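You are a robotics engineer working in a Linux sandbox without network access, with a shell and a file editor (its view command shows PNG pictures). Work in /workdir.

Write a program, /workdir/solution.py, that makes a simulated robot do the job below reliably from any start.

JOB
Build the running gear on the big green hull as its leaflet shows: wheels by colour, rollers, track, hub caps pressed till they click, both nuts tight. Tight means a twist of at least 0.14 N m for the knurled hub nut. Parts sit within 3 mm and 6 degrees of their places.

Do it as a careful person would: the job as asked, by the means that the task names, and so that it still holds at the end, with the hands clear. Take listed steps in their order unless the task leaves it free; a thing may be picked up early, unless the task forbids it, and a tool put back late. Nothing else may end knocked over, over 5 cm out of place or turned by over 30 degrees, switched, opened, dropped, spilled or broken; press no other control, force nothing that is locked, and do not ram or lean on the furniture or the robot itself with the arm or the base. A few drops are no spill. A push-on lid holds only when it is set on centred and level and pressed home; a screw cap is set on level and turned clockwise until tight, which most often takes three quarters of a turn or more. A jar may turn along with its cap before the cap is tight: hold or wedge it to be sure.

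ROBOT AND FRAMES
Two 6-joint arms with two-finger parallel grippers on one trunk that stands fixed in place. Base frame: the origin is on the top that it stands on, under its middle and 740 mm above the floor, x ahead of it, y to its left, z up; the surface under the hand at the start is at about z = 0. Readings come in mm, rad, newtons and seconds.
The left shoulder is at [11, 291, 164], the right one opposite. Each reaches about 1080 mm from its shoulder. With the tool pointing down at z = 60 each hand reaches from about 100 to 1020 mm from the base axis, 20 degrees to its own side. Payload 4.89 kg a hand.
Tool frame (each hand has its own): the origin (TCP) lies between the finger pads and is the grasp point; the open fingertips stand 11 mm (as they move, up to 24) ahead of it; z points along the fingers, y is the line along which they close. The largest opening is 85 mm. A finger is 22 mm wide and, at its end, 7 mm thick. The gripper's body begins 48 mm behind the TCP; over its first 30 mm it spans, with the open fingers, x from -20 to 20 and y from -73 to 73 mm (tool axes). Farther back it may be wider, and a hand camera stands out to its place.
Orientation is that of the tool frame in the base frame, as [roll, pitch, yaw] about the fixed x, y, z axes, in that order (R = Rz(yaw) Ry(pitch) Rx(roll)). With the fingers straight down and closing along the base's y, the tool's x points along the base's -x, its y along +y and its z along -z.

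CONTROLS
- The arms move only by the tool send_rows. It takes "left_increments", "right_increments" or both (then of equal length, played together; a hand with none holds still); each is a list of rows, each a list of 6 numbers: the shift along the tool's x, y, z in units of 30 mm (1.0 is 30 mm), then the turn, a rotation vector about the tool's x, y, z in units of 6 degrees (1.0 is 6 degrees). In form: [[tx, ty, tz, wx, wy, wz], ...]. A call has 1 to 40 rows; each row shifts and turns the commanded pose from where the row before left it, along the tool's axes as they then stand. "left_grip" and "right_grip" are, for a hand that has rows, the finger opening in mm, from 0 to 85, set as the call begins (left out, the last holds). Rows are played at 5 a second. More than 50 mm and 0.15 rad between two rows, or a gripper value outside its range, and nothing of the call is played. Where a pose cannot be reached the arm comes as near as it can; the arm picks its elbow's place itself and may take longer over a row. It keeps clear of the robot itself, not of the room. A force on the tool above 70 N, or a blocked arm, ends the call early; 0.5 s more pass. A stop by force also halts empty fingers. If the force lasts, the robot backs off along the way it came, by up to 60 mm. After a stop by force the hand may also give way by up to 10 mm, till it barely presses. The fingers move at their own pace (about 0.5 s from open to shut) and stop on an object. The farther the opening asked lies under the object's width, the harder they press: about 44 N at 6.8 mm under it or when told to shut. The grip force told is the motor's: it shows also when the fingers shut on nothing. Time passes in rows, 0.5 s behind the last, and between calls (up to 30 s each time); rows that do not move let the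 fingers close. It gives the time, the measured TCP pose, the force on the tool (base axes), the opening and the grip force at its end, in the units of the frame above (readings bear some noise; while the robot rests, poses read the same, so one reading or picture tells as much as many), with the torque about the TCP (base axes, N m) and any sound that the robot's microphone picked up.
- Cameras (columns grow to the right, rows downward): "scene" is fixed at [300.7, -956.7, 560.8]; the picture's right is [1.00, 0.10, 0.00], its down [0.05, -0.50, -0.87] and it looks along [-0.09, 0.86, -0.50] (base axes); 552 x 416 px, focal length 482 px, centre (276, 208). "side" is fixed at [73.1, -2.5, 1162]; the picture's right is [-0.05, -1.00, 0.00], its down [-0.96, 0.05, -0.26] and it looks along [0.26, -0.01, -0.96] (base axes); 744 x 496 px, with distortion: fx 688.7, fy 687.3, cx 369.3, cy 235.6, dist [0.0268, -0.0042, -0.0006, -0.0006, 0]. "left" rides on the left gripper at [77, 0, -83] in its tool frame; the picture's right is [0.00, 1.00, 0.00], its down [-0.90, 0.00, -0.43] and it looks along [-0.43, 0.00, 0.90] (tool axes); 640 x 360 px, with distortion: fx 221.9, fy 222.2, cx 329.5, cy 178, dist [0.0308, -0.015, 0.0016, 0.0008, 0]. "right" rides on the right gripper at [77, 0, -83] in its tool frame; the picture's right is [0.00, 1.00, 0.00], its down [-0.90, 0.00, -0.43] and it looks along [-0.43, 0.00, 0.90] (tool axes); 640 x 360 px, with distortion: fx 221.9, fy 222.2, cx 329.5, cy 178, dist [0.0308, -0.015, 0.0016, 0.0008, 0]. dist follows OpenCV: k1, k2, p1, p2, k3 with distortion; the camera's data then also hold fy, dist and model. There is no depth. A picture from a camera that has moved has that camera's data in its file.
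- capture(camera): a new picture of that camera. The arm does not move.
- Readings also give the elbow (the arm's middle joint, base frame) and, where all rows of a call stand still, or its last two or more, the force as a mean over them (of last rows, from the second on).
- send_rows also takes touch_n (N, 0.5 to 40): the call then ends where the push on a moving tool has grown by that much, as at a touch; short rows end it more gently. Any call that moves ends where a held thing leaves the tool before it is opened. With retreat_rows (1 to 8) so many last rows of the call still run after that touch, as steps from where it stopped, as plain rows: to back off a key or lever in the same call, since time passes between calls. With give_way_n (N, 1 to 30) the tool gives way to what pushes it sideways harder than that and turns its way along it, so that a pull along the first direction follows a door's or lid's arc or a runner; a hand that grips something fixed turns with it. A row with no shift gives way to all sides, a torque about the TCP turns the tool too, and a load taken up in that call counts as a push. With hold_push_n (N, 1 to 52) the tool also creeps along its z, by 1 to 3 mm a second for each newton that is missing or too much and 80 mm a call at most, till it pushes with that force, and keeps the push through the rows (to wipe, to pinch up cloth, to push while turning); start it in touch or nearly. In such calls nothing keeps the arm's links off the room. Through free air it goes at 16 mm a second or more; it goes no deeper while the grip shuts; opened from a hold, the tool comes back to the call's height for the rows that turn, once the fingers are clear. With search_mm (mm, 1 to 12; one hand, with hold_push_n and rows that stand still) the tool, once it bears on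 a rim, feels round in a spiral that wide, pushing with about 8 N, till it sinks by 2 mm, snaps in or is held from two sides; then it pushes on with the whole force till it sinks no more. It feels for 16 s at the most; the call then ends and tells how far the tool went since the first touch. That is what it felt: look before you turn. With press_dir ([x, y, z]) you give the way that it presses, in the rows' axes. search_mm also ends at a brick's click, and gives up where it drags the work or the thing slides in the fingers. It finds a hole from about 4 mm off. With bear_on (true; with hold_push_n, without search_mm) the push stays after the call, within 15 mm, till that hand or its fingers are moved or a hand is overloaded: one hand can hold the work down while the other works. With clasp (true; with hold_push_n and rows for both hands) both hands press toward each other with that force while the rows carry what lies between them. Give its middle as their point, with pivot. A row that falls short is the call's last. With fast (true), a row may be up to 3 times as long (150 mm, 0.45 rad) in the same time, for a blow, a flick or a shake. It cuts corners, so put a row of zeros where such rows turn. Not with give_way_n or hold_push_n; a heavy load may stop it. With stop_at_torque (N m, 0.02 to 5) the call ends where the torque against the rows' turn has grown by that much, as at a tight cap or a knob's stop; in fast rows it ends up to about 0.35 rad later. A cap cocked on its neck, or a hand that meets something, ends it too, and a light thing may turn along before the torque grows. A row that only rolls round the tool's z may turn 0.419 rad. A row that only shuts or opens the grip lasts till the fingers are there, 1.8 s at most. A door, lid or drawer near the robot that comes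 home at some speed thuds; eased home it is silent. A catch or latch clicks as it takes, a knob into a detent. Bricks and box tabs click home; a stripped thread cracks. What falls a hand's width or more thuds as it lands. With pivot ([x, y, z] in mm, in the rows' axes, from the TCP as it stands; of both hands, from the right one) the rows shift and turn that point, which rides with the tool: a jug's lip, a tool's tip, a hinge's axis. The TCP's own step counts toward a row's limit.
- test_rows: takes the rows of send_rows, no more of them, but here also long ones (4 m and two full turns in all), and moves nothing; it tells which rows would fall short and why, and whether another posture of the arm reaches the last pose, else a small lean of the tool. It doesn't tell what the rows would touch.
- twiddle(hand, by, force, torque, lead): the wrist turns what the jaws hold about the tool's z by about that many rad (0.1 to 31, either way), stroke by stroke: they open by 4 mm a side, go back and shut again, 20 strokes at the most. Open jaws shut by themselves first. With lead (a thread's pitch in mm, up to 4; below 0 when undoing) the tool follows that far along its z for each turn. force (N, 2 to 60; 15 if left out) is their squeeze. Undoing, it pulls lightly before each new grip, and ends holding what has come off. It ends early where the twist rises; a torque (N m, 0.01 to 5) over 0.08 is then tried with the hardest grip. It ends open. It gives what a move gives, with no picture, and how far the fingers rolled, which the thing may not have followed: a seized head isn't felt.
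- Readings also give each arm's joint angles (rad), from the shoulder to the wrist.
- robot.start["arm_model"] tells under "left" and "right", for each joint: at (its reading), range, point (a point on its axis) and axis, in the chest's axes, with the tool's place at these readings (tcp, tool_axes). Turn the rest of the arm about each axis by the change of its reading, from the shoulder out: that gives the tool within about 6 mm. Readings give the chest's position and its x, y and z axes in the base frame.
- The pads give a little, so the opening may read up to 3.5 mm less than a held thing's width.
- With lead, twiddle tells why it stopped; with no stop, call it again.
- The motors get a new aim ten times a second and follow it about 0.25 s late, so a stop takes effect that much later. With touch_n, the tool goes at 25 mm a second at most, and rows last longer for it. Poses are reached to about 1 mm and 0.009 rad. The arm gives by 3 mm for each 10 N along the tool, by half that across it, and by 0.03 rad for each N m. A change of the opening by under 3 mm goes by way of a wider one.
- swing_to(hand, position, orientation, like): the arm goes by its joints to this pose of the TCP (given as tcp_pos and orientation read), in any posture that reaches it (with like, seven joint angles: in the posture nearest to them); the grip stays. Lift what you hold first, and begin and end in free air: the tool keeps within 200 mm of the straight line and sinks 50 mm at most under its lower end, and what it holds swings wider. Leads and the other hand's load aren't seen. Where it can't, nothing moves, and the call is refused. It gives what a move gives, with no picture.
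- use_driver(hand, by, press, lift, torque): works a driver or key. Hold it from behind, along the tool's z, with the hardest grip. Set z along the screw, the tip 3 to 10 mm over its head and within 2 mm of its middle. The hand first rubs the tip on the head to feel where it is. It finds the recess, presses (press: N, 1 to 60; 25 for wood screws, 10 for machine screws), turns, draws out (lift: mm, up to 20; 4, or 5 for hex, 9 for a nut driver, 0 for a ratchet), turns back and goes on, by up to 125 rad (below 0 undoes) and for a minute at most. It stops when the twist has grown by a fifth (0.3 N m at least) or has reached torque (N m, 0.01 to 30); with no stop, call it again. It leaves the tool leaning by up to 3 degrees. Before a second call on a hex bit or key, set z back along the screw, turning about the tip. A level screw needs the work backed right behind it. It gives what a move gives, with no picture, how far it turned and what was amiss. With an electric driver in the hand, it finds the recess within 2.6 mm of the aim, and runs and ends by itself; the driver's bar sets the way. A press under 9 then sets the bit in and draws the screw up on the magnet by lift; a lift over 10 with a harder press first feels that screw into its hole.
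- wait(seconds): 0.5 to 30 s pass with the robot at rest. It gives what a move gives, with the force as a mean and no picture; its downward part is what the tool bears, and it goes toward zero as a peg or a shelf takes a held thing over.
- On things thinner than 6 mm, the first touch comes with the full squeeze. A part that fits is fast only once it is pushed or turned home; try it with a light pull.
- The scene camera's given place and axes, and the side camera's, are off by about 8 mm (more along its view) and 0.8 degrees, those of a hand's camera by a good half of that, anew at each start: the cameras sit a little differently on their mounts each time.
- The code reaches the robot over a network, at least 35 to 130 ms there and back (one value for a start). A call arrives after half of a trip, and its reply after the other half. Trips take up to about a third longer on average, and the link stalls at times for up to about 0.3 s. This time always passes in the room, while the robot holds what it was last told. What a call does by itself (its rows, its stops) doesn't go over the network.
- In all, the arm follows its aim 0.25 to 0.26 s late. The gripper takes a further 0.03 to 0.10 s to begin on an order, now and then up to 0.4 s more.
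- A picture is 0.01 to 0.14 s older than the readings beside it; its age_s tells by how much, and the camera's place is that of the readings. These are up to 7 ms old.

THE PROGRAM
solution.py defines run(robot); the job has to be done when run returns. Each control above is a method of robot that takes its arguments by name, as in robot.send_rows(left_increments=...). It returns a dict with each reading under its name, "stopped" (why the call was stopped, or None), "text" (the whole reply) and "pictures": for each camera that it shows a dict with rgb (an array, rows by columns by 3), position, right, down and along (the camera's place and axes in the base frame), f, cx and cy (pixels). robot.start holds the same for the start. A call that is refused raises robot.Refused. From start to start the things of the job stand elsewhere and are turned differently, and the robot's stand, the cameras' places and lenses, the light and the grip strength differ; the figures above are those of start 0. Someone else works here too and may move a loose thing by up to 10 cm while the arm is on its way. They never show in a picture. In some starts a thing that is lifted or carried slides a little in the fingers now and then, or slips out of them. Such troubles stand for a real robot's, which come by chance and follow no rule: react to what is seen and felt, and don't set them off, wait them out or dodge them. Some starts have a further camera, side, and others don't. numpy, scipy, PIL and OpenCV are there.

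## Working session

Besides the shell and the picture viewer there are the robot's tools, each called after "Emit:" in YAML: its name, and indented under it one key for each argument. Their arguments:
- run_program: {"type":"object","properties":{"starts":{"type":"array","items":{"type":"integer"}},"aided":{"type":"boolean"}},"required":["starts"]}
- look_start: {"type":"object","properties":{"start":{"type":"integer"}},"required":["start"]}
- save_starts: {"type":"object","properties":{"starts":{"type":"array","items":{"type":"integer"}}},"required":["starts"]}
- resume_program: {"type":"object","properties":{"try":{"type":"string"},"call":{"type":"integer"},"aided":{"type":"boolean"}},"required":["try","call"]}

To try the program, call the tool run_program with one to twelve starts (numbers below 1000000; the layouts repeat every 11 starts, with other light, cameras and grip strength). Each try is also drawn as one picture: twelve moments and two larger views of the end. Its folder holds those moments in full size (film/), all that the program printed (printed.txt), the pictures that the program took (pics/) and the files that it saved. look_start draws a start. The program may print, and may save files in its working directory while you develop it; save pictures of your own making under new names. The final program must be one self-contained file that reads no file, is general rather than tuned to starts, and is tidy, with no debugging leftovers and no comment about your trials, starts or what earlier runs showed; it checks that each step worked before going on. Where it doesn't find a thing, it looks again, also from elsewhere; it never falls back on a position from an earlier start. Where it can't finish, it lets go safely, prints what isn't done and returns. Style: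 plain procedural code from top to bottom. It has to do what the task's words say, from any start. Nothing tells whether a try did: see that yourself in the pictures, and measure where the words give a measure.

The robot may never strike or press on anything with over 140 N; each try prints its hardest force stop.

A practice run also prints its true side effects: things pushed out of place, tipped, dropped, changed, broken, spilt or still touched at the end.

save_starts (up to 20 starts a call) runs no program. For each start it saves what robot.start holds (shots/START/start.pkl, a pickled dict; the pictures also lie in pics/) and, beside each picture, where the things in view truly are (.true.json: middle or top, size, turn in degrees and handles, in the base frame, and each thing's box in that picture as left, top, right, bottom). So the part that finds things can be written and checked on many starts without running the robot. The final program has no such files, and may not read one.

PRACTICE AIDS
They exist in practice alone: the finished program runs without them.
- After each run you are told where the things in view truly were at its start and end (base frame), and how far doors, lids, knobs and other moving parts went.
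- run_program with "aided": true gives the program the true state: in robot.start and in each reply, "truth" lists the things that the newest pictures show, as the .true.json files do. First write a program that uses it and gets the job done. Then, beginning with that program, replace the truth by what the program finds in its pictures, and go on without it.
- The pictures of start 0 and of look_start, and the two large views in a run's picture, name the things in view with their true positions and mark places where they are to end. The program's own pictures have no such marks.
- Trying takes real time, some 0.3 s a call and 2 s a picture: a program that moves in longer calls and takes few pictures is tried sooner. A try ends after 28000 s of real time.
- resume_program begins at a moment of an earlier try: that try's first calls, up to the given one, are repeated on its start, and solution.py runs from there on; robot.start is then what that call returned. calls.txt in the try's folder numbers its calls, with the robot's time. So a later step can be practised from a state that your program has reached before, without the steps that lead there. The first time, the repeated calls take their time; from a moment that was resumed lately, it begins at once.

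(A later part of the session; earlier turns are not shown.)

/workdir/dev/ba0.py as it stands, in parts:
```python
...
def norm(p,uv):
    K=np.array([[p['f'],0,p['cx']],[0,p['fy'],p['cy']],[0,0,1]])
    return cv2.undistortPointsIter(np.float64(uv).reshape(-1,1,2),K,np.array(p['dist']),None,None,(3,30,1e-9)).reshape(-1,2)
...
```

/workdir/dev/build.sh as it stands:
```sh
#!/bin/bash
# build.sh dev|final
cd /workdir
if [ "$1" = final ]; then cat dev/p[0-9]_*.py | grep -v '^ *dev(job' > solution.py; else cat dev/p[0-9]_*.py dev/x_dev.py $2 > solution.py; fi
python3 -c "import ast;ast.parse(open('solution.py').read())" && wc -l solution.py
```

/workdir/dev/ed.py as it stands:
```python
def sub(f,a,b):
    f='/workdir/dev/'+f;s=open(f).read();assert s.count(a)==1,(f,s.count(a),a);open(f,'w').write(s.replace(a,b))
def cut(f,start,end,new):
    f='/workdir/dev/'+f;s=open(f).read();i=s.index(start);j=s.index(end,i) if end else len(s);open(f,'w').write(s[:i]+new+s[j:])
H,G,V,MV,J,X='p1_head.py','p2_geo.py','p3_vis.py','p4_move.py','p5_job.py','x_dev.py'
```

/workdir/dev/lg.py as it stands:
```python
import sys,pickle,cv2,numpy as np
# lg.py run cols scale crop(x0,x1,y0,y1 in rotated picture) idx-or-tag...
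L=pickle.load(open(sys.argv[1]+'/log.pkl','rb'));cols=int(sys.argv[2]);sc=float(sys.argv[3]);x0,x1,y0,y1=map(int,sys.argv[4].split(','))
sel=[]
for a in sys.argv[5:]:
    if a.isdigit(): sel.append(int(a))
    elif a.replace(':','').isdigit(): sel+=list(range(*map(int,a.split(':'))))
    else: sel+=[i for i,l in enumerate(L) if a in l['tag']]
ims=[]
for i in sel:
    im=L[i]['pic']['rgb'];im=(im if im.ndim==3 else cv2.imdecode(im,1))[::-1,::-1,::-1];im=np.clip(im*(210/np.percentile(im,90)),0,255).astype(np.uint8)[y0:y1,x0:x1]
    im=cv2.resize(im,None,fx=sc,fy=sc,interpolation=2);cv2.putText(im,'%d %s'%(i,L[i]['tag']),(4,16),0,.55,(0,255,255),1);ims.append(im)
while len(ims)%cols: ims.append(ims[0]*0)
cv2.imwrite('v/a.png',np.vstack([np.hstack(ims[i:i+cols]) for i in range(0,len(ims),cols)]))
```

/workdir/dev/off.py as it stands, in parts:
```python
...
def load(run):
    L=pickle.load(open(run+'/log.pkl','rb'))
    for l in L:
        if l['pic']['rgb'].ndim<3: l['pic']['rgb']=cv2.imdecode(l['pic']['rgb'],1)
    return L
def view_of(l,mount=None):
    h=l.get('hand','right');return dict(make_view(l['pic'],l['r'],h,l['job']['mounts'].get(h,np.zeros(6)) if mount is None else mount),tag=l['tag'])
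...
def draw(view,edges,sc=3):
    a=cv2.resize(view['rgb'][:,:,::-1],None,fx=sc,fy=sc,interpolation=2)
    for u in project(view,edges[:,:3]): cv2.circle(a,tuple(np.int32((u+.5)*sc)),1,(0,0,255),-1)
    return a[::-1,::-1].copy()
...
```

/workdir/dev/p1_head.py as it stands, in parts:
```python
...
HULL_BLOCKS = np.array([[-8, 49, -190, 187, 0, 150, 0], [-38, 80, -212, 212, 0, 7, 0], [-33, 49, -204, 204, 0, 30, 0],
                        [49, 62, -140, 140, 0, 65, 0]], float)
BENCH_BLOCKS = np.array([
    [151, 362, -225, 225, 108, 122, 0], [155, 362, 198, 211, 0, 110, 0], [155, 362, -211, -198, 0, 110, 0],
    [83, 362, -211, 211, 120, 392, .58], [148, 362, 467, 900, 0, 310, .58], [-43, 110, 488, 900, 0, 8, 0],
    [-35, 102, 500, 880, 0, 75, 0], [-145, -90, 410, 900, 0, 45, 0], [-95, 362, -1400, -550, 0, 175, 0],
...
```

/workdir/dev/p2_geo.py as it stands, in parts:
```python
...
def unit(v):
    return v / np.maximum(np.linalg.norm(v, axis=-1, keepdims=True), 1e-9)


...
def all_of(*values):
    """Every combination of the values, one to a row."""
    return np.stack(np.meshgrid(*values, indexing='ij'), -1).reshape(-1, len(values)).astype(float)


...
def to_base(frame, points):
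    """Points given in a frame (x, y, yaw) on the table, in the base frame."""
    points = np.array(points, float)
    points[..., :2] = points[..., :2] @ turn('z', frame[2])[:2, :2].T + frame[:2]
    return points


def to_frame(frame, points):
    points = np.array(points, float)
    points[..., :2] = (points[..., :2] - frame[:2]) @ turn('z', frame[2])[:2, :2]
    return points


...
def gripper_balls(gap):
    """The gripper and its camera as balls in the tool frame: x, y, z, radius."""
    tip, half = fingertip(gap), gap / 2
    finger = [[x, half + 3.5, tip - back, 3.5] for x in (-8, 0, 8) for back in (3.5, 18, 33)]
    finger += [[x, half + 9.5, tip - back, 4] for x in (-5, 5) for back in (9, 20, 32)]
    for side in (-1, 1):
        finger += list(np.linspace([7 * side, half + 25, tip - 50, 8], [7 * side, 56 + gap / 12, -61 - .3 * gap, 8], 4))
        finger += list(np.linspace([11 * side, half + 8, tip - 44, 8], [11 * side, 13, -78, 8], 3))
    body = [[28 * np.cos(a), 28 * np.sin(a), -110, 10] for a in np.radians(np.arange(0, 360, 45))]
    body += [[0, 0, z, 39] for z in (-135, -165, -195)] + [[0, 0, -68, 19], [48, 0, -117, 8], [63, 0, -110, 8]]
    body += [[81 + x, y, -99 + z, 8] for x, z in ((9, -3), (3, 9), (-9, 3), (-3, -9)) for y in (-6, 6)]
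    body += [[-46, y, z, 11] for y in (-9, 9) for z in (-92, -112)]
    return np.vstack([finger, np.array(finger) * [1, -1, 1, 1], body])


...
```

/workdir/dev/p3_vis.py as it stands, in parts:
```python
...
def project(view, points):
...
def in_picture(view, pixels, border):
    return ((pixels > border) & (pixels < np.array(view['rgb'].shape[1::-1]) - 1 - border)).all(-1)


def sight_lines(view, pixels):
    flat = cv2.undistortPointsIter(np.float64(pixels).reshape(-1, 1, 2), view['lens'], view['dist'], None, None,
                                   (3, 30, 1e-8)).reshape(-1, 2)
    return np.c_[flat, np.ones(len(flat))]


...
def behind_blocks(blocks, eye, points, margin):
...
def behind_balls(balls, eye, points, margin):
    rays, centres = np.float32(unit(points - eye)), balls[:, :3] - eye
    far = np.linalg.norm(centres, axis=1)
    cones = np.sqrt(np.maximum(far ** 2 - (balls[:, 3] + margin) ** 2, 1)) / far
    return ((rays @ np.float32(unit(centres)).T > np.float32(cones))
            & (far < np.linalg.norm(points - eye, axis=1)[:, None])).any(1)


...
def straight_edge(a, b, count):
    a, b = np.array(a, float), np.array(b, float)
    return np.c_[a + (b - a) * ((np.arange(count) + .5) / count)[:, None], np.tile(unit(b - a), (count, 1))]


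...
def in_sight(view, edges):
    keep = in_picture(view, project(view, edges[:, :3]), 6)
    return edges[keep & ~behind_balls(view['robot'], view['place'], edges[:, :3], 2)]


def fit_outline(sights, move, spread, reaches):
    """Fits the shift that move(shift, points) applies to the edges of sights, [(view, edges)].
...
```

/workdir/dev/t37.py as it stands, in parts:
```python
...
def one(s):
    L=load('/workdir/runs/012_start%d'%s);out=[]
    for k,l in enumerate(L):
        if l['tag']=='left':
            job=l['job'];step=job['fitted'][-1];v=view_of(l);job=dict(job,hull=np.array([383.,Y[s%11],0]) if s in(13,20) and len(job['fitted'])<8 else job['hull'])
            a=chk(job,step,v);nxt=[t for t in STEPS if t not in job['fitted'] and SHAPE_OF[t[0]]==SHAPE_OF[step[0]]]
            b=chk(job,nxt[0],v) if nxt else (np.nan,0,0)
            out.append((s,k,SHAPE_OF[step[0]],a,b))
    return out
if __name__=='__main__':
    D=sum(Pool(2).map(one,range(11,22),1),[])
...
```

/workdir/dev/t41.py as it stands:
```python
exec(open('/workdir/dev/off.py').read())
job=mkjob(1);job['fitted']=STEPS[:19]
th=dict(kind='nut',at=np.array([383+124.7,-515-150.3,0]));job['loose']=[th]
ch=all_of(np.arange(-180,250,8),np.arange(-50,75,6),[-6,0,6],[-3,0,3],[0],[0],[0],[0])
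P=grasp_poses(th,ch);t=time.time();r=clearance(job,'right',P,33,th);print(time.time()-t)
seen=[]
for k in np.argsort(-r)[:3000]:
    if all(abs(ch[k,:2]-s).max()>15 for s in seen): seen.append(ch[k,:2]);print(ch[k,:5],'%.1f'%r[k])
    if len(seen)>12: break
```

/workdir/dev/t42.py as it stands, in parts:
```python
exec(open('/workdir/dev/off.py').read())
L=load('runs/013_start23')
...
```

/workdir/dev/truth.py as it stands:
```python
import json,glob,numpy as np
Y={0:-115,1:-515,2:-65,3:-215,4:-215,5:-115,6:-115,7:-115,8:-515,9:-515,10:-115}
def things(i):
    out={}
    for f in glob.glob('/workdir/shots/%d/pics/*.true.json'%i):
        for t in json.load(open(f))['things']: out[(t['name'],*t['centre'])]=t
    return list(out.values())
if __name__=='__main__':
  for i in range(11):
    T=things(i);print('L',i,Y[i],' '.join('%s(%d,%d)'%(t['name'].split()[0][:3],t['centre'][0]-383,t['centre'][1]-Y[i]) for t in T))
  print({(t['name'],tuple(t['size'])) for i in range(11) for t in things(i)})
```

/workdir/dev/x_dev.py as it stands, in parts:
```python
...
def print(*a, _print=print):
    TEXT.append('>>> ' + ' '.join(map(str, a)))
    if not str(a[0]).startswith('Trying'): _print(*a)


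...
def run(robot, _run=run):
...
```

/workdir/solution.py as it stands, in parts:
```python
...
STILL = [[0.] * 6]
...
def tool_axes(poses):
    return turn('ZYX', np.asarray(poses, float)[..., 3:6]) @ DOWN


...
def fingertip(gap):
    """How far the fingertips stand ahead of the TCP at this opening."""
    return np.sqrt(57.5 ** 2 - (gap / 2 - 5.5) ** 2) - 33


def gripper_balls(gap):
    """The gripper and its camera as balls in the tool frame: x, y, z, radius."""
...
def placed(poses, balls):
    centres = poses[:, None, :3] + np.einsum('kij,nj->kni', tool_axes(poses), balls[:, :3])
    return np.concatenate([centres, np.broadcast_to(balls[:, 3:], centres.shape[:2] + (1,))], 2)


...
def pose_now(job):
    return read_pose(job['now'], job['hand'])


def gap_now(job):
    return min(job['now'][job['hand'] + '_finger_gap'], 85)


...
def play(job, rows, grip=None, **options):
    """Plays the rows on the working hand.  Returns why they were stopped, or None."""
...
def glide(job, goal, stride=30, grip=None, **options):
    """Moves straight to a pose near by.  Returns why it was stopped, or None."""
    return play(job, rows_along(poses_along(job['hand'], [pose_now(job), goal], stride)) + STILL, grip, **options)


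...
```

View /workdir/v/a.png

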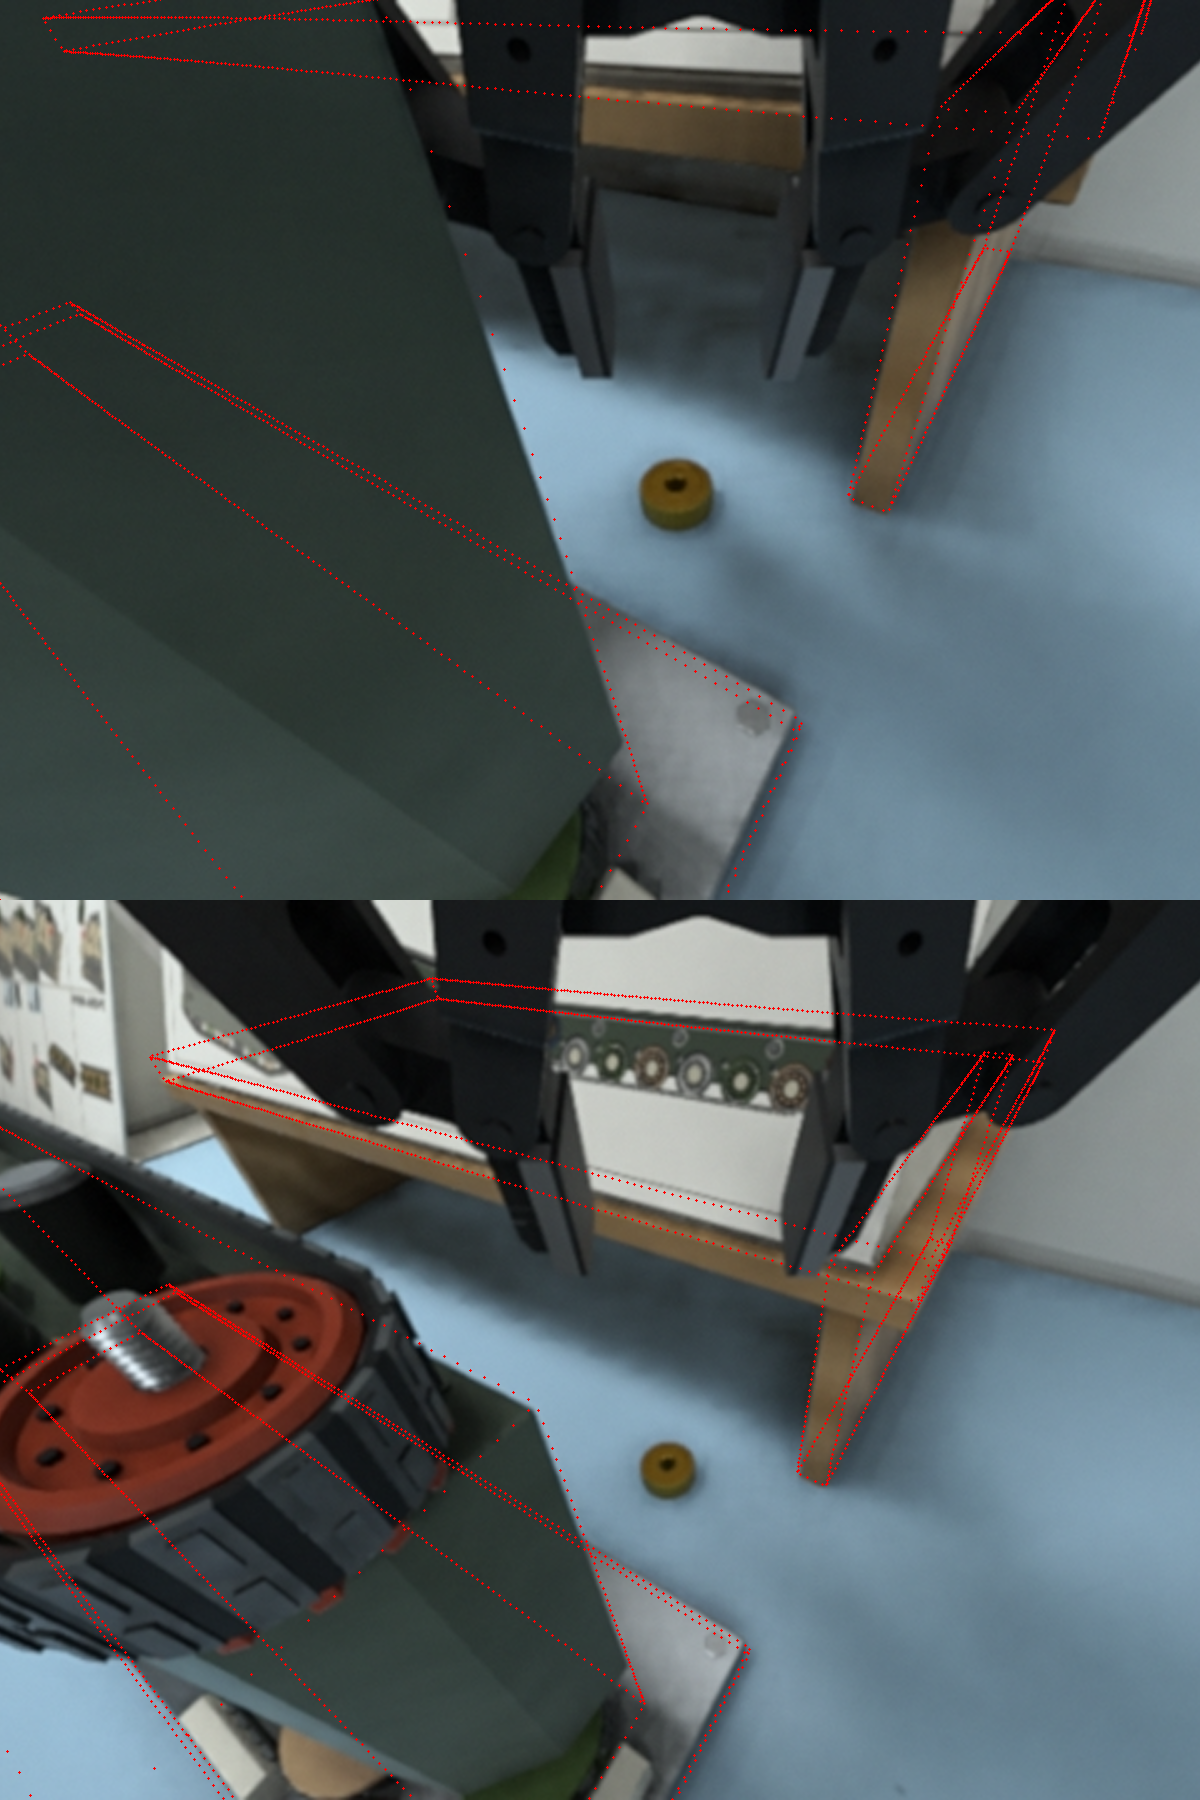

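```bash
cd /workdir; cat > dev/t43.py <<'E'
exec(open('/workdir/dev/off.py').read())
from multiprocessing import Pool
def edges_at(job,v,h,x=151,Yh=225,th=12):
    f=job['bench'];E=[straight_edge(to_base(f,[x,-Yh,z]),to_base(f,[x,Yh,z]),60) for z in (h,h-th)]
    E+=[straight_edge(to_base(f,[x,y,h]),to_base(f,[x+170,y,h]),30) for y in (-Yh,Yh)]
    E=in_sight(v,np.vstack(E));return E[~behind_blocks(np.array([[-23,49,-197,197,0,186,0]]),to_frame(f,v['place']),to_frame(f,E[:,:3]),1)]
def one(run):
    L=load('runs/'+run);job=L[-1]['job'];Vs=[view_of(l,job['mounts']['right']) for l in L[:20] if l['hand']=='right']
    res=[]
    for h in range(60,160,4):
        s,sh=fit_outline([(v,edges_at(job,v,h)) for v in Vs],lambda s,p:p+[s[0],0,s[1]],[1,2],(2,1.5))
        res.append((sh,h+s[1],s[0]))
    res.sort(reverse=True);return run+' L%d '%(int(run[9:])%11)+' '.join('%.2f h%.1f dx%.1f |'%r for r in res[:4])
if __name__=='__main__': print('\n'.join(Pool(2).map(one,['012_start%d'%i for i in range(11,22)]+['013_start%d'%i for i in range(22,33)],1)))
E
time python3 dev/t43.py
```

```text
012_start11 L0 0.67 h127.1 dx1.0 | 0.66 h127.5 dx0.7 | 0.65 h110.3 dx-1.5 | 0.64 h109.9 dx-1.3 |
012_start12 L1 0.64 h107.6 dx-0.3 | 0.63 h117.5 dx-0.5 | 0.63 h109.3 dx-1.2 | 0.62 h127.6 dx0.4 |
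012_start13 L2 0.66 h109.5 dx3.6 | 0.64 h127.7 dx5.4 | 0.60 h117.2 dx4.6 | 0.60 h110.9 dx2.8 |
012_start14 L3 0.70 h109.5 dx-1.1 | 0.67 h108.5 dx-0.5 | 0.66 h126.8 dx0.5 | 0.64 h127.1 dx0.4 |
012_start15 L4 0.77 h110.2 dx-1.3 | 0.76 h110.0 dx-1.1 | 0.68 h108.7 dx-0.1 | 0.65 h127.1 dx0.6 |
012_start16 L5 0.62 h127.3 dx0.3 | 0.62 h109.3 dx-1.3 | 0.62 h127.9 dx-0.0 | 0.62 h107.8 dx-0.5 |
012_start17 L6 0.61 h109.6 dx-1.2 | 0.61 h127.2 dx0.5 | 0.61 h109.3 dx-1.1 | 0.61 h127.4 dx0.4 |
012_start18 L7 0.57 h129.4 dx-1.1 | 0.56 h128.3 dx-0.4 | 0.55 h117.3 dx-0.9 | 0.55 h105.5 dx0.6 |
012_start19 L8 0.60 h108.8 dx-0.8 | 0.58 h108.4 dx-0.5 | 0.54 h127.8 dx-0.3 | 0.52 h127.2 dx0.0 |
012_start20 L9 0.59 h127.9 dx-4.1 | 0.55 h115.3 dx-3.7 | 0.52 h120.5 dx-0.3 | 0.50 h113.7 dx-2.6 |
012_start21 L10 0.65 h127.5 dx0.3 | 0.65 h126.9 dx0.6 | 0.62 h107.1 dx0.3 | 0.61 h109.2 dx-1.0 |
013_start22 L0 0.63 h107.2 dx-0.1 | 0.63 h109.2 dx-1.1 | 0.61 h127.0 dx0.6 | 0.60 h112.6 dx2.3 |
013_start23 L1 0.58 h127.5 dx0.0 | 0.58 h113.3 dx1.7 | 0.58 h128.0 dx-0.2 | 0.57 h116.2 dx-0.3 |
013_start24 L2 0.74 h108.7 dx-0.8 | 0.73 h108.5 dx-0.6 | 0.64 h126.2 dx0.5 | 0.55 h123.7 dx2.0 |
013_start25 L3 0.61 h126.9 dx0.3 | 0.61 h108.6 dx-0.9 | 0.61 h127.5 dx-0.1 | 0.59 h126.1 dx0.7 |
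013_start26 L4 0.64 h127.3 dx0.4 | 0.63 h127.8 dx0.1 | 0.58 h106.7 dx0.3 | 0.58 h114.6 dx1.1 |
013_start27 L5 0.72 h109.1 dx-0.8 | 0.69 h108.4 dx-0.3 | 0.64 h126.9 dx0.5 | 0.62 h125.2 dx1.5 |
013_start28 L6 0.62 h127.9 dx0.3 | 0.60 h128.1 dx0.2 | 0.58 h110.1 dx-1.3 | 0.58 h109.9 dx-1.2 |
013_start29 L7 0.63 h107.4 dx-0.3 | 0.63 h108.9 dx-1.1 | 0.62 h117.5 dx-0.7 | 0.62 h127.3 dx0.3 |
013_start30 L8 0.62 h127.5 dx0.3 | 0.62 h109.3 dx-1.2 | 0.62 h127.9 dx0.1 | 0.61 h109.8 dx-1.4 |
013_start31 L9 0.65 h109.9 dx-1.2 | 0.64 h110.4 dx-1.6 | 0.63 h128.3 dx-0.2 | 0.62 h128.4 dx-0.3 |
013_start32 L10 0.73 h109.9 dx-1.2 | 0.67 h108.4 dx-0.1 | 0.67 h127.4 dx0.3 | 0.66 h128.0 dx-0.2 |
real	3m6.970s
user	5m43.203s
sys	0m2.753s
```

```bash
cd /workdir; cat > dev/t42.py <<'E'
exec(open('/workdir/dev/off.py').read())
def box_edges(fr,b):
    b=np.array(b,float);c=all_of(b[0:2],b[2:4],b[4:6]);c[:,0]+=b[6]*c[:,2];E=[]
    for i in range(8):
        for k in (1,2,4):
            if not i&k: E.append(straight_edge(to_base(fr,c[i]),to_base(fr,c[i|k]),max(2,int(np.linalg.norm(c[i]-c[i|k])/5))))
    return np.vstack(E)
B=[[151,345,-224,224,96,108,0],[155,345,-211,-199,0,96,0],[155,345,199,211,0,96,0],[88,94,-210,210,108,390,.58]]
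C=[]
for run in ['013_start23','013_start24','013_start25','013_start27','013_start32','013_start22']:
    for l in load('runs/'+run):
        if l['job']['bench'] is None or l['hand'] not in l['job']['mounts']: continue
        v=view_of(l)
        for s in (-1,1):
            p=to_base(l['job']['bench'],[151,224*s,108.]);u=project(v,p)
            if in_picture(v,u,30) and not behind_balls(v['robot'],v['place'],p[None],15)[0] and not behind_blocks(HULL_BLOCKS,to_frame(l['job']['bench'],v['place']),to_frame(l['job']['bench'],p[None]),20)[0]:
                e=to_frame(l['job']['bench'],v['place']);d=np.linalg.norm(p-v['place'])
                if d<260:
                    E=np.vstack([box_edges(l['job']['bench'],b) for b in B]);sc=d/55
                    a=draw(v,E,sc);c=(np.array(a.shape[1::-1])-(u+.5)*sc)
                    a=cv2.getRectSubPix(a,(400,400),tuple(map(float,c)));cv2.putText(a,'%s %d %s'%(run[-2:],l['n'],e.round()),(3,15),0,.5,(0,255,255));C.append((e,d,a))
C.sort(key=lambda c:c[1]);K_=[]
for c in C:
    if all(np.linalg.norm(c[0]-k[0])>70 for k in K_): K_.append(c)
K_=[k[2] for k in K_[:8]];K_+=[K_[0]*0]*(-len(K_)%4)
cv2.imwrite('v/a.png',np.vstack([np.hstack(K_[i:i+4]) for i in range(0,len(K_),4)]))
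E
python3 dev/t42.py
```

```text
(no output)
```

View /workdir/v/a.png

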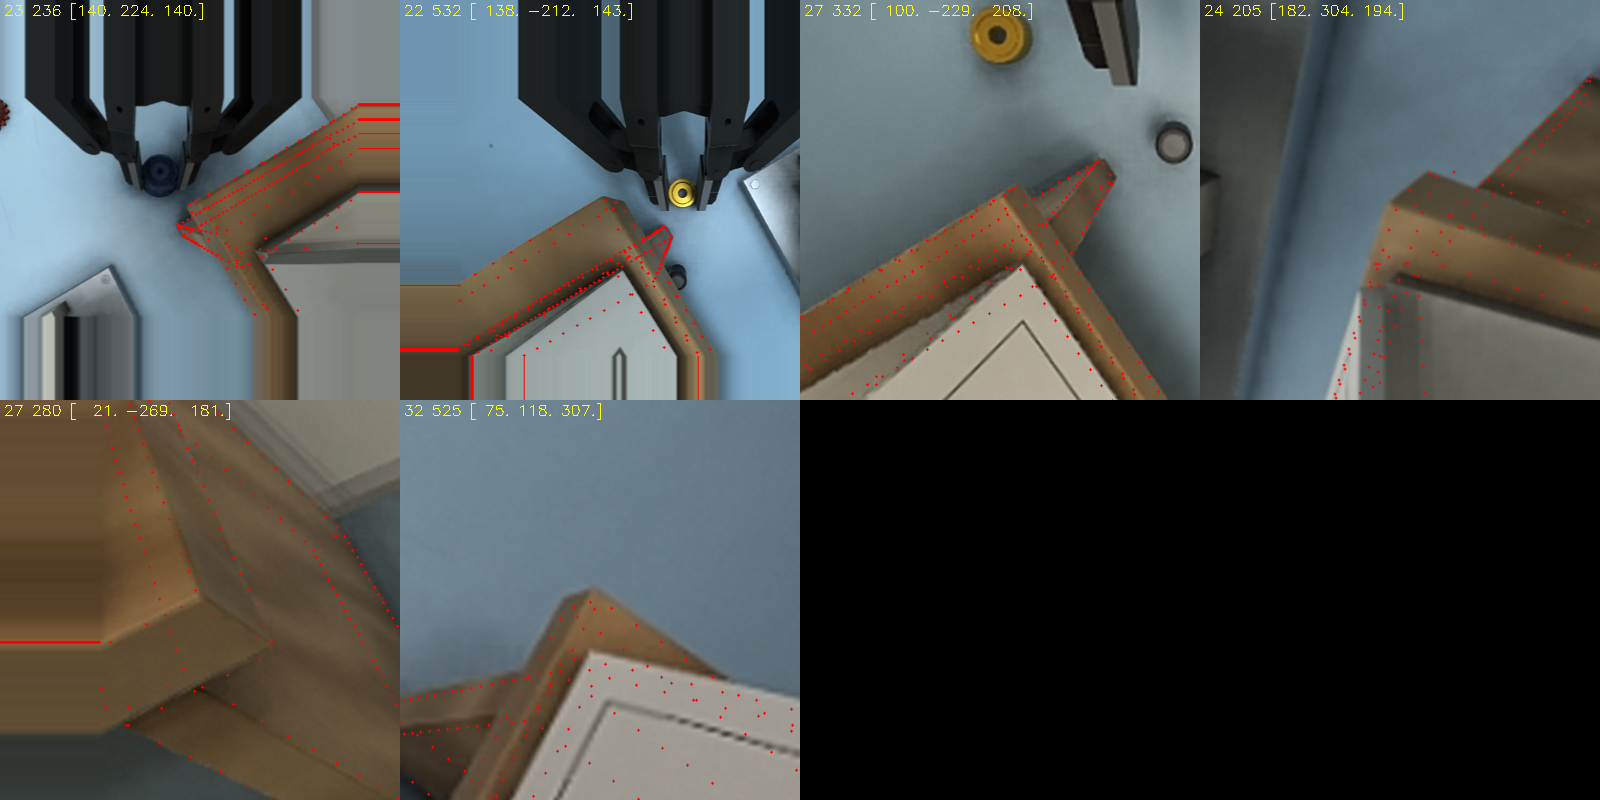

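```bash
cd /workdir; cat > dev/t44.py <<'E'
exec(open('/workdir/dev/off.py').read())
# crop pixel -> ray
obs=[('013_start22',532,-1,(622-400,272)),('013_start27',332,-1,(1022-800,265)),('013_start24',205,1,(1360-1200,292)),('013_start32',525,1,(590-400,652-400))]
A=[];b=[];rays=[]
for run,n,s,(cx,cy) in obs:
    l=[l for l in load('runs/'+run) if l['n']==n][0];v=view_of(l);f=l['job']['bench']
    p=to_base(f,[151,224*s,108.]);u=project(v,p);sc=np.linalg.norm(p-v['place'])/55
    px=u-(np.array([cx,cy])-199.5+.5)/sc
    d=unit(sight_lines(v,[px])[0]@v['axes'].T);e=to_frame(f,v['place']);d=to_frame(f,v['place']+d)-e
    e=e*[1,s,1];d=d*[1,s,1];P=np.eye(3)-np.outer(d,d);A.append(P);b.append(P@e)
x=np.linalg.lstsq(np.vstack(A),np.concatenate(b),rcond=None)[0];print(x,[np.linalg.norm(P@x-q).round(1) for P,q in zip(A,b)])
# plane of the leaflet from SIFT points
L=load('runs/013_start24');job=L[-1]['job'];Vs=[view_of(l,job['mounts']['right']) for l in L[:20]];f=job['bench']
sift=cv2.SIFT_create(2000,enable_precise_upscale=True);F=[]
for v in Vs:
    k,m=sift.detectAndCompute(cv2.cvtColor(v['rgb'],7),None);F.append((unit(sight_lines(v,[q.pt for q in k])@v['axes'].T),m))
pts=[]
for a in range(len(Vs)):
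    for b in range(a):
        for m,n in cv2.BFMatcher().knnMatch(F[a][1],F[b][1],2):
            if m.distance<.7*n.distance:
                u,w=F[a][0][m.queryIdx],F[b][0][m.trainIdx]
                if u@w>.97: continue
                t=np.linalg.lstsq(np.c_[u,-w],Vs[b]['place']-Vs[a]['place'],rcond=None)[0];p,q=Vs[a]['place']+t[0]*u,Vs[b]['place']+t[1]*w
                if np.linalg.norm(p-q)<.7: pts.append(to_frame(f,(p+q)/2))
pts=np.array(pts);k=(abs(pts[:,1])<215)&(pts[:,2]>115)&(abs(pts[:,0]-85-.58*pts[:,2])<12);p=pts[k]
print(k.sum(),least_squares(lambda c:p[:,0]-c[0]-c[1]*p[:,2]-c[2]*p[:,1],[85,.58,0],loss='cauchy').x.round(4).tolist(),p[:,2].max())
E
python3 dev/t44.py
```

```text
[151.67 209.15 115.57] [np.float64(0.5), np.float64(0.5), np.float64(1.1), np.float64(0.9)]
1299 [84.8169, 0.5807, -0.0006] 313.90135345642244
```

```bash
cd /workdir
python3 - <<'E'
exec(open('/workdir/dev/ed.py').read())
sub(H,"""    [151, 362, -225, 225, 108, 122, 0], [155, 362, 198, 211, 0, 110, 0], [155, 362, -211, -198, 0, 110, 0],
    [83, 362, -211, 211, 120, 392, .58],""","""    [151, 362, -224, 224, 96, 108, 0], [155, 362, 199, 211, 0, 100, 0], [155, 362, -211, -199, 0, 100, 0],
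    [84.5, 362, -210, 210, 112, 392, .58],""")
sub(G,"""    finger += [[x, half + 9.5, tip - back, 4] for x in (-5, 5) for back in (9, 20, 32)]
    for side in (-1, 1):
        finger += list(np.linspace([7 * side, half + 25, tip - 50, 8], [7 * side, 56 + gap / 12, -61 - .3 * gap, 8], 4))
""","""    finger += [[x, half + 9.5, tip - back, 4] for x in (-5, 5) for back in (9, 20, 32)]
    knuckle = 56 + gap / 6 - gap ** 2 / 900, -63 - .28 * gap
    for side in (-1, 1):
        finger += list(np.linspace([9 * side, half + 25.7, tip - 51, 6.5], [9 * side, *knuckle, 6.5], 7))
""")
E
python3 - <<'E'
import numpy as np
for g in (0,16,24,35,50,70,85):
    z=-77.5+np.sqrt(57.5**2-(g/2-5.5)**2);p=np.array([g/2+25.7-30.6,z-6.5+83.5]);d=np.linalg.norm(p);A=np.arccos((31.77**2+d*d-48**2)/(2*31.77*d))+np.arctan2(*p)
    print(g,round(30.6+31.77*np.sin(A),1),round(-83.5+31.77*np.cos(A),1),round(56+g/6-g*g/900,1),-63-.28*g)
E
python3 dev/t41.py
```

```text
0 55.8 -64.2 56.0 -63.0
16 58.2 -67.8 58.4 -67.48
24 59.2 -69.8 59.4 -69.72
35 60.4 -72.6 60.5 -72.8
50 61.6 -76.6 61.6 -77.0
70 62.4 -82.6 62.2 -82.6
85 62.1 -87.6 62.1 -86.8
12.780495166778564
[ 28. -20.   6.  -3.   0.] 0.8
[-140.   28.   -6.    0.    0.] -2.5
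[-116.   70.   -6.    3.    0.] -2.8
[108.  28.   6.   0.   0.] -3.0
[ 44. -32.   6.   3.   0.] -3.7
[-60. -26.  -6.   3.   0.] -3.8
[ 44. -14.  -6.  -3.   0.] -4.7
[124.  22.   6.   3.   0.] -5.2
[-100.   70.    6.    3.    0.] -5.3
[-76. -26.  -6.  -3.   0.] -5.5
[-84.  34.   0.   0.   0.] -5.6
[-108.   16.   -6.   -3.    0.] -6.3
[ 68. -14.   6.   3.   0.] -6.4
```

```bash
cd /workdir; cat dev/xp.py | head -50; python3 - <<'E'
import pickle
L=pickle.load(open('/workdir/runs/013_start22/log.pkl','rb'));print([(k,l['tag'],[round(a) for a in l['r']['right_tcp_pos']]) for k,l in enumerate(L[:20])])
E
python3 dev/lg.py runs/013_start22 2 1.2 0,640,0,360 16 17
```

```text
import numpy as np, cv2, pickle
from scipy.spatial.transform import Rotation
np.set_printoptions(precision=1,suppress=True,linewidth=200)
DOWN=np.diag([-1.,1,-1]);S={'log':[]}
def axes(q): return Rotation.from_euler('ZYX',q[3:6],degrees=True).as_matrix()@DOWN
def tool(h):
    r=S['r'];return np.array(r[h+'_tcp_pos'],float),Rotation.from_euler('xyz',r[h+'_orientation']).as_matrix()
def now(h):
    p,R=tool(h);return np.r_[p,Rotation.from_matrix(R@DOWN).as_euler('ZYX',degrees=True)]
def show(w,h):
    r=S['r'];q=now(h)
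    print(w,'t%.0f'%r['time'],q[:3],np.round(q[3:],2).tolist(),'F',r[h+'_ft_force'],'M',r[h+'_moment'],'g',r[h+'_finger_gap'],r[h+'_grasp_force'],r['stopped'] or '',{k:v for k,v in r.items() if not k.startswith(('left','right','chest','truth','pict','text','time','stopped','arm_m'))} or '')
def send(h,rows,grip=None,**k):
    for i in range(0,len(rows),40):
        a={h+'_increments':[[float(v) for v in r] for r in rows[i:i+40]]}
        if grip is not None:a[h+'_grip']=grip
        S['r']=S['robot'].send_rows(**a,**k)
        if S['r']['stopped']:break
def go(h,*goals,grip=None,step=35,still=0,**k):
    q=now(h);rows=[]
    for g in goals:
        g=np.r_[g,np.zeros(6-len(g))].astype(float)
        n=int(max(1,np.ceil(np.linalg.norm(g[:3]-q[:3])/step),np.ceil(np.linalg.norm(g[3:]-q[3:])/7)))
        for i in range(n):
            a,b=q+(g-q)*i/n,q+(g-q)*(i+1)/n;Ra=axes(a)
            rows.append([*(Ra.T@(b[:3]-a[:3])/30),*(Rotation.from_matrix(Ra.T@axes(b)).as_rotvec(degrees=True)/6)])
        q=g
    send(h,rows+[[0]*6]*still,grip,**k)
def shift(h,d,n=1,still=0,grip=None,**k):
    R=tool(h)[1];send(h,[[*(R.T@np.array(d,float)/30/n),0,0,0]]*n+[[0]*6]*still,grip,**k)
def settle(h,g,n=2,say=False):
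    for i in range(n):
        go(h,g,still=2)
        if say:show(' settle',h)
def grip(h,g,n=1): send(h,[[0]*6]*n,g)
def shot(h,tag=''):
    c=S['robot'].capture(camera=h)
    S['log'].append(dict(tag=tag,hand=h,pic=c['pictures'][h],r={k:v for k,v in S['r'].items() if k not in('pictures','truth')}))
def begin(robot): S['robot']=robot;S['r']=robot.start
def save(): pickle.dump(S['log'],open('log.pkl','wb'))
[(0, 'find_hull', [439, -319, 420]), (1, 'find_hull', [466, -125, 399]), (2, 'calibration_tour', [414, -57, 272]), (3, 'calibration_tour', [424, -118, 280]), (4, 'calibration_tour', [423, -118, 270]), (5, 'calibration_tour', [455, -117, 330]), (6, 'calibration_tour', [424, -117, 271]), (7, 'calibration_tour', [424, -118, 279]), (8, 'calibration_tour', [414, -177, 270]), (9, 'calibration_tour', [444, -253, 220]), (10, 'calibration_tour', [443, -117, 220]), (11, 'calibration_tour', [443, 18, 219]), (12, 'calibration_tour', [415, 132, 330]), (13, 'calibration_tour', [413, 202, 300]), (14, 'calibration_tour', [285, 182, 300]), (15, 'calibration_tour', [324, -118, 298]), (16, 'calibration_tour', [443, -417, 299]), (17, 'calibration_tour', [483, -398, 301]), (18, 'confirm', [336, 326, 89]), (19, 'shut', [337, 326, 29])]
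```

View /workdir/v/a.png

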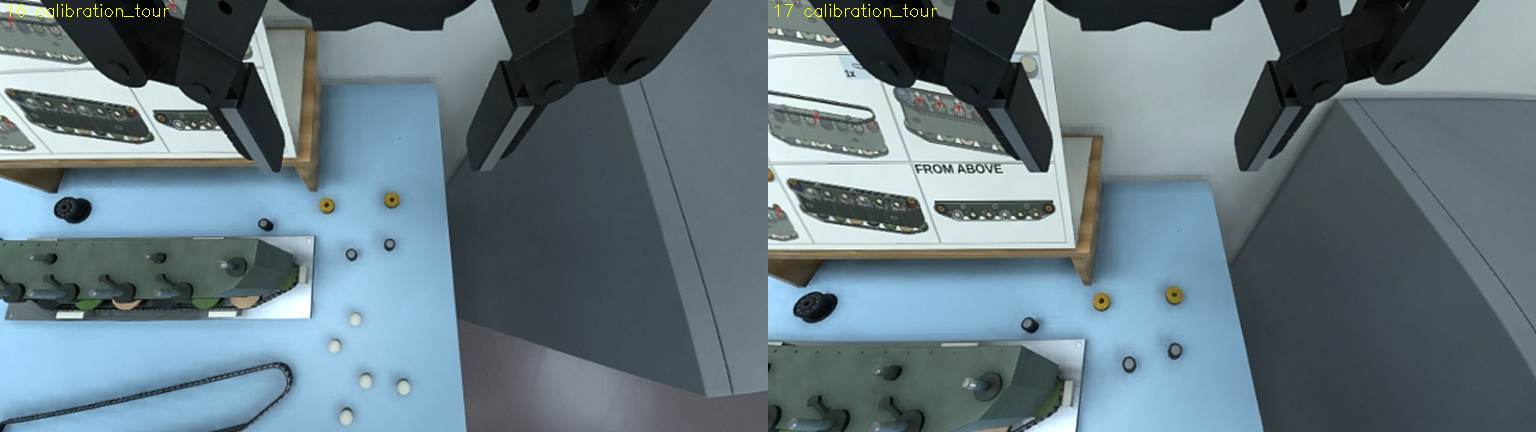

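```bash
cd /workdir; cat dev/p[1-4]_*.py > solution.py; cat >> solution.py <<'E'

def run(robot):
    job = dict(robot=robot, now=robot.start, hand='right', heard='', mounts={}, hull=None, bench=None, fitted=[], loose=[], held=None, exit=None, blocked=[])
    out = open('probe.txt', 'w')
    def press(d):
        play(job, STILL * 8, hold_push_n=3, press_dir=(np.array(d, float) @ tool_axes(pose_now(job))).tolist())
    glide(job, np.array([450, -560, 380, 0, 0, 0.]), grip=0)
    glide(job, np.array([450, -700, 215, 0, 0, 0.]))
    press([0, 0, -1]); top = pose_now(job)[2] - fingertip(0)
    print('top', top, job['now']['right_ft_force'], file=out)
    for yaw, gap, depths in ((0, 0, (4, 10, 18, 26, 34, 42, 52, 70, 95, 130)), (0, 33, (10, 26, 42, 52, 70, 100)),
                             (-90, 33, (10, 26, 36, 46, 70, 90, 105, 120, 140, 165, 190)), (90, 33, (90, 100, 110, 120, 140, 170)),
                             (60, 33, (26, 52, 100, 140)), (45, 33, (26, 52, 100, 140)), (30, 33, (100, 140)), (-45, 33, (100, 140, 190))):
        glide(job, np.r_[pose_now(job)[:2], 260, pose_now(job)[3:]])
        glide(job, np.array([450, -600, 260, yaw, 0, 0.]), grip=gap)
        for depth in depths:
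            pose = np.array([450, 0, top - depth + fingertip(gap), yaw, 0, 0.])
            balls = placed(pose[None], gripper_balls(gap))[0]
            low = np.maximum(balls[:, 2] - top, 0)
            reach = (np.sqrt(np.maximum(balls[:, 3] ** 2 - low ** 2, 0)) - balls[:, 1])[low < balls[:, 3]].max()
            pose[1] = -666 + reach + 22
            glide(job, np.r_[450, pose[1], pose_now(job)[2:]]); glide(job, pose, 10, touch_n=5)
            press([0, -1, 0]); p = pose_now(job)
            print('yaw %d gap %.0f depth %.0f model %.1f y+666 %.1f diff %.1f' % (yaw, gap_now(job), top - p[2] + fingertip(gap), reach, p[1] + 666, p[1] + 666 - reach), np.round(p[3:], 1), job['now']['right_ft_force'], job['now']['right_moment'], file=out, flush=True)
            glide(job, pose)
    glide(job, np.r_[pose_now(job)[:2], 300, pose_now(job)[3:]])
E
```

```text
(no output)
```

Emit:
run_program:
  starts: [0]
  aided: true

```text
start 0: the program ran to its end; ended at 336 s after 204 calls; force stops 0; side effects: none; picture: runs/014_start0/film.png
truly, at the start (base frame, mm): road wheel middle [337.0, 326.0, 10.0], turned -165.0 degrees; road wheel middle [140.0, 126.0, 10.0], turned -51.0 degrees; road wheel middle [432.0, 238.0, 10.0], turned 128.0 degrees; road wheel middle [507.0, 42.0, 10.0], turned 69.0 degrees; road wheel middle [318.0, 162.0, 10.0], turned -13.0 degrees; road wheel middle [165.0, 268.0, 10.0], turned 171.0 degrees; idler wheel middle [445.0, 160.0, 10.0], turned 135.0 degrees; toothed drive wheel middle [591.0, 237.0, 10.0], turned -69.0 degrees; return roller middle [480.0, -253.0, 10.0], turned -127.0 degrees; return roller middle [448.0, -438.0, 10.0], turned 99.0 degrees; return roller middle [433.0, -383.0, 10.0], turned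 131.0 degrees; moulded track middle [226.0, -117.0, 9.0], turned -78.0 degrees; hub cap middle [182.0, -340.0, 6.0], turned -177.0 degrees; hub cap middle [231.0, -378.0, 6.0], turned -57.0 degrees; hub cap middle [270.0, -403.0, 6.0], turned -145.0 degrees; hub cap middle [312.0, -361.0, 6.0], turned -91.0 degrees
truly, at the end (base frame, mm): road wheel middle [337.0, 326.0, 10.0], turned -165.0 degrees; road wheel middle [140.0, 126.0, 10.0], turned -51.0 degrees; road wheel middle [432.0, 238.0, 10.0], turned 128.0 degrees; road wheel middle [507.0, 42.0, 10.0], turned 69.0 degrees; road wheel middle [318.0, 162.0, 10.0], turned -13.0 degrees; road wheel middle [165.0, 268.0, 10.0], turned 171.0 degrees; idler wheel middle [445.0, 160.0, 10.0], turned 135.0 degrees; toothed drive wheel middle [591.0, 237.0, 10.0], turned -69.0 degrees; return roller middle [480.0, -253.0, 10.0], turned -127.0 degrees; return roller middle [448.0, -438.0, 10.0], turned 99.0 degrees; return roller middle [433.0, -383.0, 10.0], turned 131.0 degrees; moulded track middle [226.0, -117.0, 9.0], turned -78.0 degrees; hub cap middle [182.0, -340.0, 6.0], turned -177.0 degrees; hub cap middle [231.0, -378.0, 6.0], turned -57.0 degrees; hub cap middle [270.0, -403.0, 6.0], turned -145.0 degrees; hub cap middle [312.0, -361.0, 6.0], turned -91.0 degrees
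```

```bash
cd /workdir; cat runs/014_start0/probe.txt; dev/build.sh dev
```

```text
top 182.26364791498327 [0.0, 0.6, -0.8]
yaw 0 gap 0 depth 4 model 7.0 y+666 22.5 diff 15.5 [-0.   0.3 -0.3] [0.0, 0.6, 0.4] [0.0, -0.03, -0.01]
yaw 0 gap 0 depth 10 model 13.5 y+666 29.7 diff 16.2 [ 0.  -0.2  0.3] [0.7, -0.3, 0.2] [0.01, 0.0, -0.02]
yaw 0 gap 0 depth 18 model 13.5 y+666 29.8 diff 16.3 [0.  0.3 0.2] [-1.2, 0.4, -0.2] [-0.03, 0.01, -0.03]
yaw 0 gap 0 depth 26 model 13.5 y+666 29.8 diff 16.3 [-0.  -0.2  0.3] [0.3, 0.2, -0.3] [0.01, 0.01, 0.02]
yaw 0 gap 0 depth 34 model 13.5 y+666 30.9 diff 17.4 [0.  0.3 0.2] [0.9, 0.0, -0.2] [-0.02, 0.0, 0.0]
yaw 0 gap 0 depth 42 model 15.7 y+666 31.7 diff 16.0 [-0.   0.1  0.1] [0.4, 0.3, -0.9] [0.0, -0.01, -0.03]
yaw 0 gap 0 depth 52 model 34.9 y+666 50.1 diff 15.2 [-0.   0.1  0.1] [-0.2, 1.0, -0.5] [-0.03, 0.0, 0.01]
yaw 0 gap 0 depth 70 model 49.9 y+666 66.9 diff 17.0 [-0.  -0.2  0.3] [0.6, 0.2, -0.3] [0.0, -0.02, -0.01]
yaw 0 gap 0 depth 95 model 62.5 y+666 78.9 diff 16.4 [ 0.  -0.2 -0.2] [1.0, -0.1, -0.1] [-0.01, -0.02, 0.01]
yaw 0 gap 0 depth 130 model 62.5 y+666 79.6 diff 17.1 [-0.   0.3  0.1] [-0.4, 0.1, 0.9] [0.03, -0.01, -0.01]
yaw 0 gap 33 depth 9 model 30.0 y+666 46.7 diff 16.7 [-0.  -0.2 -0.3] [0.6, -0.6, -0.3] [0.04, -0.02, 0.01]
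yaw 0 gap 33 depth 25 model 30.0 y+666 45.3 diff 15.3 [ 0.  -0.2  0.2] [0.3, 0.5, -0.2] [-0.04, 0.03, -0.04]
yaw 0 gap 33 depth 42 model 32.2 y+666 47.7 diff 15.5 [-0.1  0.3  0.2] [-0.6, 0.2, -0.4] [-0.02, 0.03, 0.01]
yaw 0 gap 33 depth 52 model 48.7 y+666 65.9 diff 17.2 [ 0.4 -0.1  0.2] [0.6, -0.4, 0.7] [0.01, -0.05, 0.02]
yaw 0 gap 33 depth 70 model 56.8 y+666 73.1 diff 16.3 [-0.1 -0.2 -0.3] [-0.3, 0.1, -0.1] [0.02, 0.01, -0.01]
yaw 0 gap 33 depth 100 model 66.8 y+666 82.1 diff 15.3 [-0.1 -0.2  0.2] [-0.5, 0.3, 0.6] [-0.01, -0.03, 0.03]
yaw -90 gap 33 depth 10 model 11.5 y+666 28.4 diff 16.9 [-90.   0.   0.] [-0.4, -0.8, -0.7] [-0.04, -0.01, -0.01]
yaw -90 gap 33 depth 26 model 11.5 y+666 27.3 diff 15.8 [-90.   0.   0.] [-0.2, -0.6, -0.5] [0.02, 0.01, 0.01]
yaw -90 gap 33 depth 36 model 11.5 y+666 27.8 diff 16.3 [-90.   0.   0.] [-0.1, -0.5, -0.8] [0.0, -0.01, 0.0]
yaw -90 gap 33 depth 46 model 19.0 y+666 35.8 diff 16.8 [-90.   0.   0.] [0.3, 0.7, 0.2] [-0.01, 0.02, 0.02]
yaw -90 gap 33 depth 71 model 19.0 y+666 35.9 diff 16.9 [-90.   0.   0.] [-0.2, -0.3, 0.2] [0.0, -0.02, -0.02]
yaw -90 gap 33 depth 89 model 19.0 y+666 34.7 diff 15.7 [-90.   0.   0.] [0.4, 0.2, -0.1] [0.02, -0.01, 0.0]
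yaw -90 gap 33 depth 105 model 49.5 y+666 66.6 diff 17.1 [-90.   0.   0.] [-0.1, 0.0, -0.7] [0.03, 0.02, 0.02]
yaw -90 gap 33 depth 120 model 57.0 y+666 73.2 diff 16.2 [-90.   0.   0.] [0.3, -0.3, -0.5] [-0.01, -0.01, 0.01]
yaw -90 gap 33 depth 139 model 57.0 y+666 73.0 diff 16.0 [-90.   0.   0.] [0.1, -0.2, 0.0] [0.0, 0.0, -0.01]
yaw -90 gap 33 depth 165 model 57.0 y+666 72.6 diff 15.6 [-90.   0.   0.] [0.3, -0.5, -0.3] [0.02, 0.0, -0.02]
yaw -90 gap 33 depth 191 model 57.0 y+666 72.3 diff 15.3 [-90.   0.   0.] [0.6, -0.4, -0.2] [-0.04, -0.03, 0.03]
yaw 90 gap 33 depth 90 model 19.0 y+666 35.2 diff 16.2 [89.9  0.2 -0.1] [-0.7, 0.2, 0.5] [0.03, 0.02, 0.02]
yaw 90 gap 33 depth 101 model 19.0 y+666 35.5 diff 16.5 [89.8  0.2  0.4] [-0.2, -0.3, -0.3] [0.0, 0.0, 0.0]
yaw 90 gap 33 depth 110 model 91.2 y+666 107.2 diff 16.0 [89.8 -0.4 -0.1] [-0.7, 1.0, 1.0] [0.0, -0.02, -0.01]
yaw 90 gap 33 depth 120 model 95.9 y+666 112.4 diff 16.5 [89.8  0.1 -0.1] [0.0, 0.8, -0.9] [0.01, 0.0, 0.0]
yaw 90 gap 33 depth 140 model 98.0 y+666 113.7 diff 15.7 [90.  -0.2 -0.1] [-0.7, 1.0, -0.8] [0.0, -0.04, 0.04]
yaw 90 gap 33 depth 171 model 98.0 y+666 114.4 diff 16.4 [90.   0.2 -0.1] [0.3, -0.6, 0.1] [-0.04, 0.03, 0.0]
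yaw 60 gap 33 depth 27 model 21.3 y+666 37.2 diff 15.9 [60.1  0.  -0.1] [0.2, -0.4, -0.4] [-0.02, 0.03, 0.02]
yaw 60 gap 33 depth 52 model 35.4 y+666 51.3 diff 15.9 [59.6  0.   0. ] [0.4, -0.5, 0.4] [-0.02, -0.02, -0.01]
yaw 60 gap 33 depth 100 model 44.4 y+666 61.0 diff 16.6 [60.1  0.  -0. ] [0.4, -0.3, 0.9] [0.01, 0.01, 0.0]
yaw 60 gap 33 depth 139 model 88.9 y+666 105.0 diff 16.1 [60.1  0.2  0. ] [-0.4, 0.5, -0.9] [-0.02, -0.03, 0.02]
yaw 45 gap 33 depth 24 model 25.9 y+666 42.5 diff 16.6 [45.   0.   0.1] [0.0, 0.2, -0.5] [0.0, -0.04, -0.02]
yaw 45 gap 33 depth 53 model 42.7 y+666 58.2 diff 15.5 [45.   0.   0.1] [-0.8, -0.1, -0.1] [-0.04, 0.03, -0.03]
yaw 45 gap 33 depth 99 model 55.5 y+666 72.2 diff 16.7 [45.   0.1  0.2] [0.9, -0.1, -0.2] [0.01, -0.03, 0.02]
yaw 45 gap 33 depth 139 model 75.9 y+666 91.5 diff 15.6 [45.   0.  -0.4] [0.2, 0.5, 0.9] [0.0, 0.04, -0.02]
yaw 30 gap 33 depth 99 model 63.2 y+666 78.5 diff 15.3 [29.8 -0.1  0.1] [-0.2, 0.0, 0.0] [0.0, 0.03, 0.01]
yaw 30 gap 33 depth 140 model 63.2 y+666 79.3 diff 16.1 [30.2  0.   0.1] [-0.5, -0.7, -0.3] [0.01, -0.01, -0.02]
yaw -45 gap 33 depth 100 model 55.5 y+666 70.4 diff 14.9 [-45.2   0.    0.1] [0.2, 0.1, -0.2] [0.0, -0.01, -0.02]
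yaw -45 gap 33 depth 140 model 55.5 y+666 72.0 diff 16.5 [-44.7  -0.3  -0.2] [0.5, -0.9, 0.4] [0.0, 0.01, -0.02]
yaw -45 gap 33 depth 190 model 55.5 y+666 71.6 diff 16.1 [-45.1   0.    0.4] [0.0, -0.1, 0.2] [-0.01, 0.01, -0.03]
1600 solution.py
```

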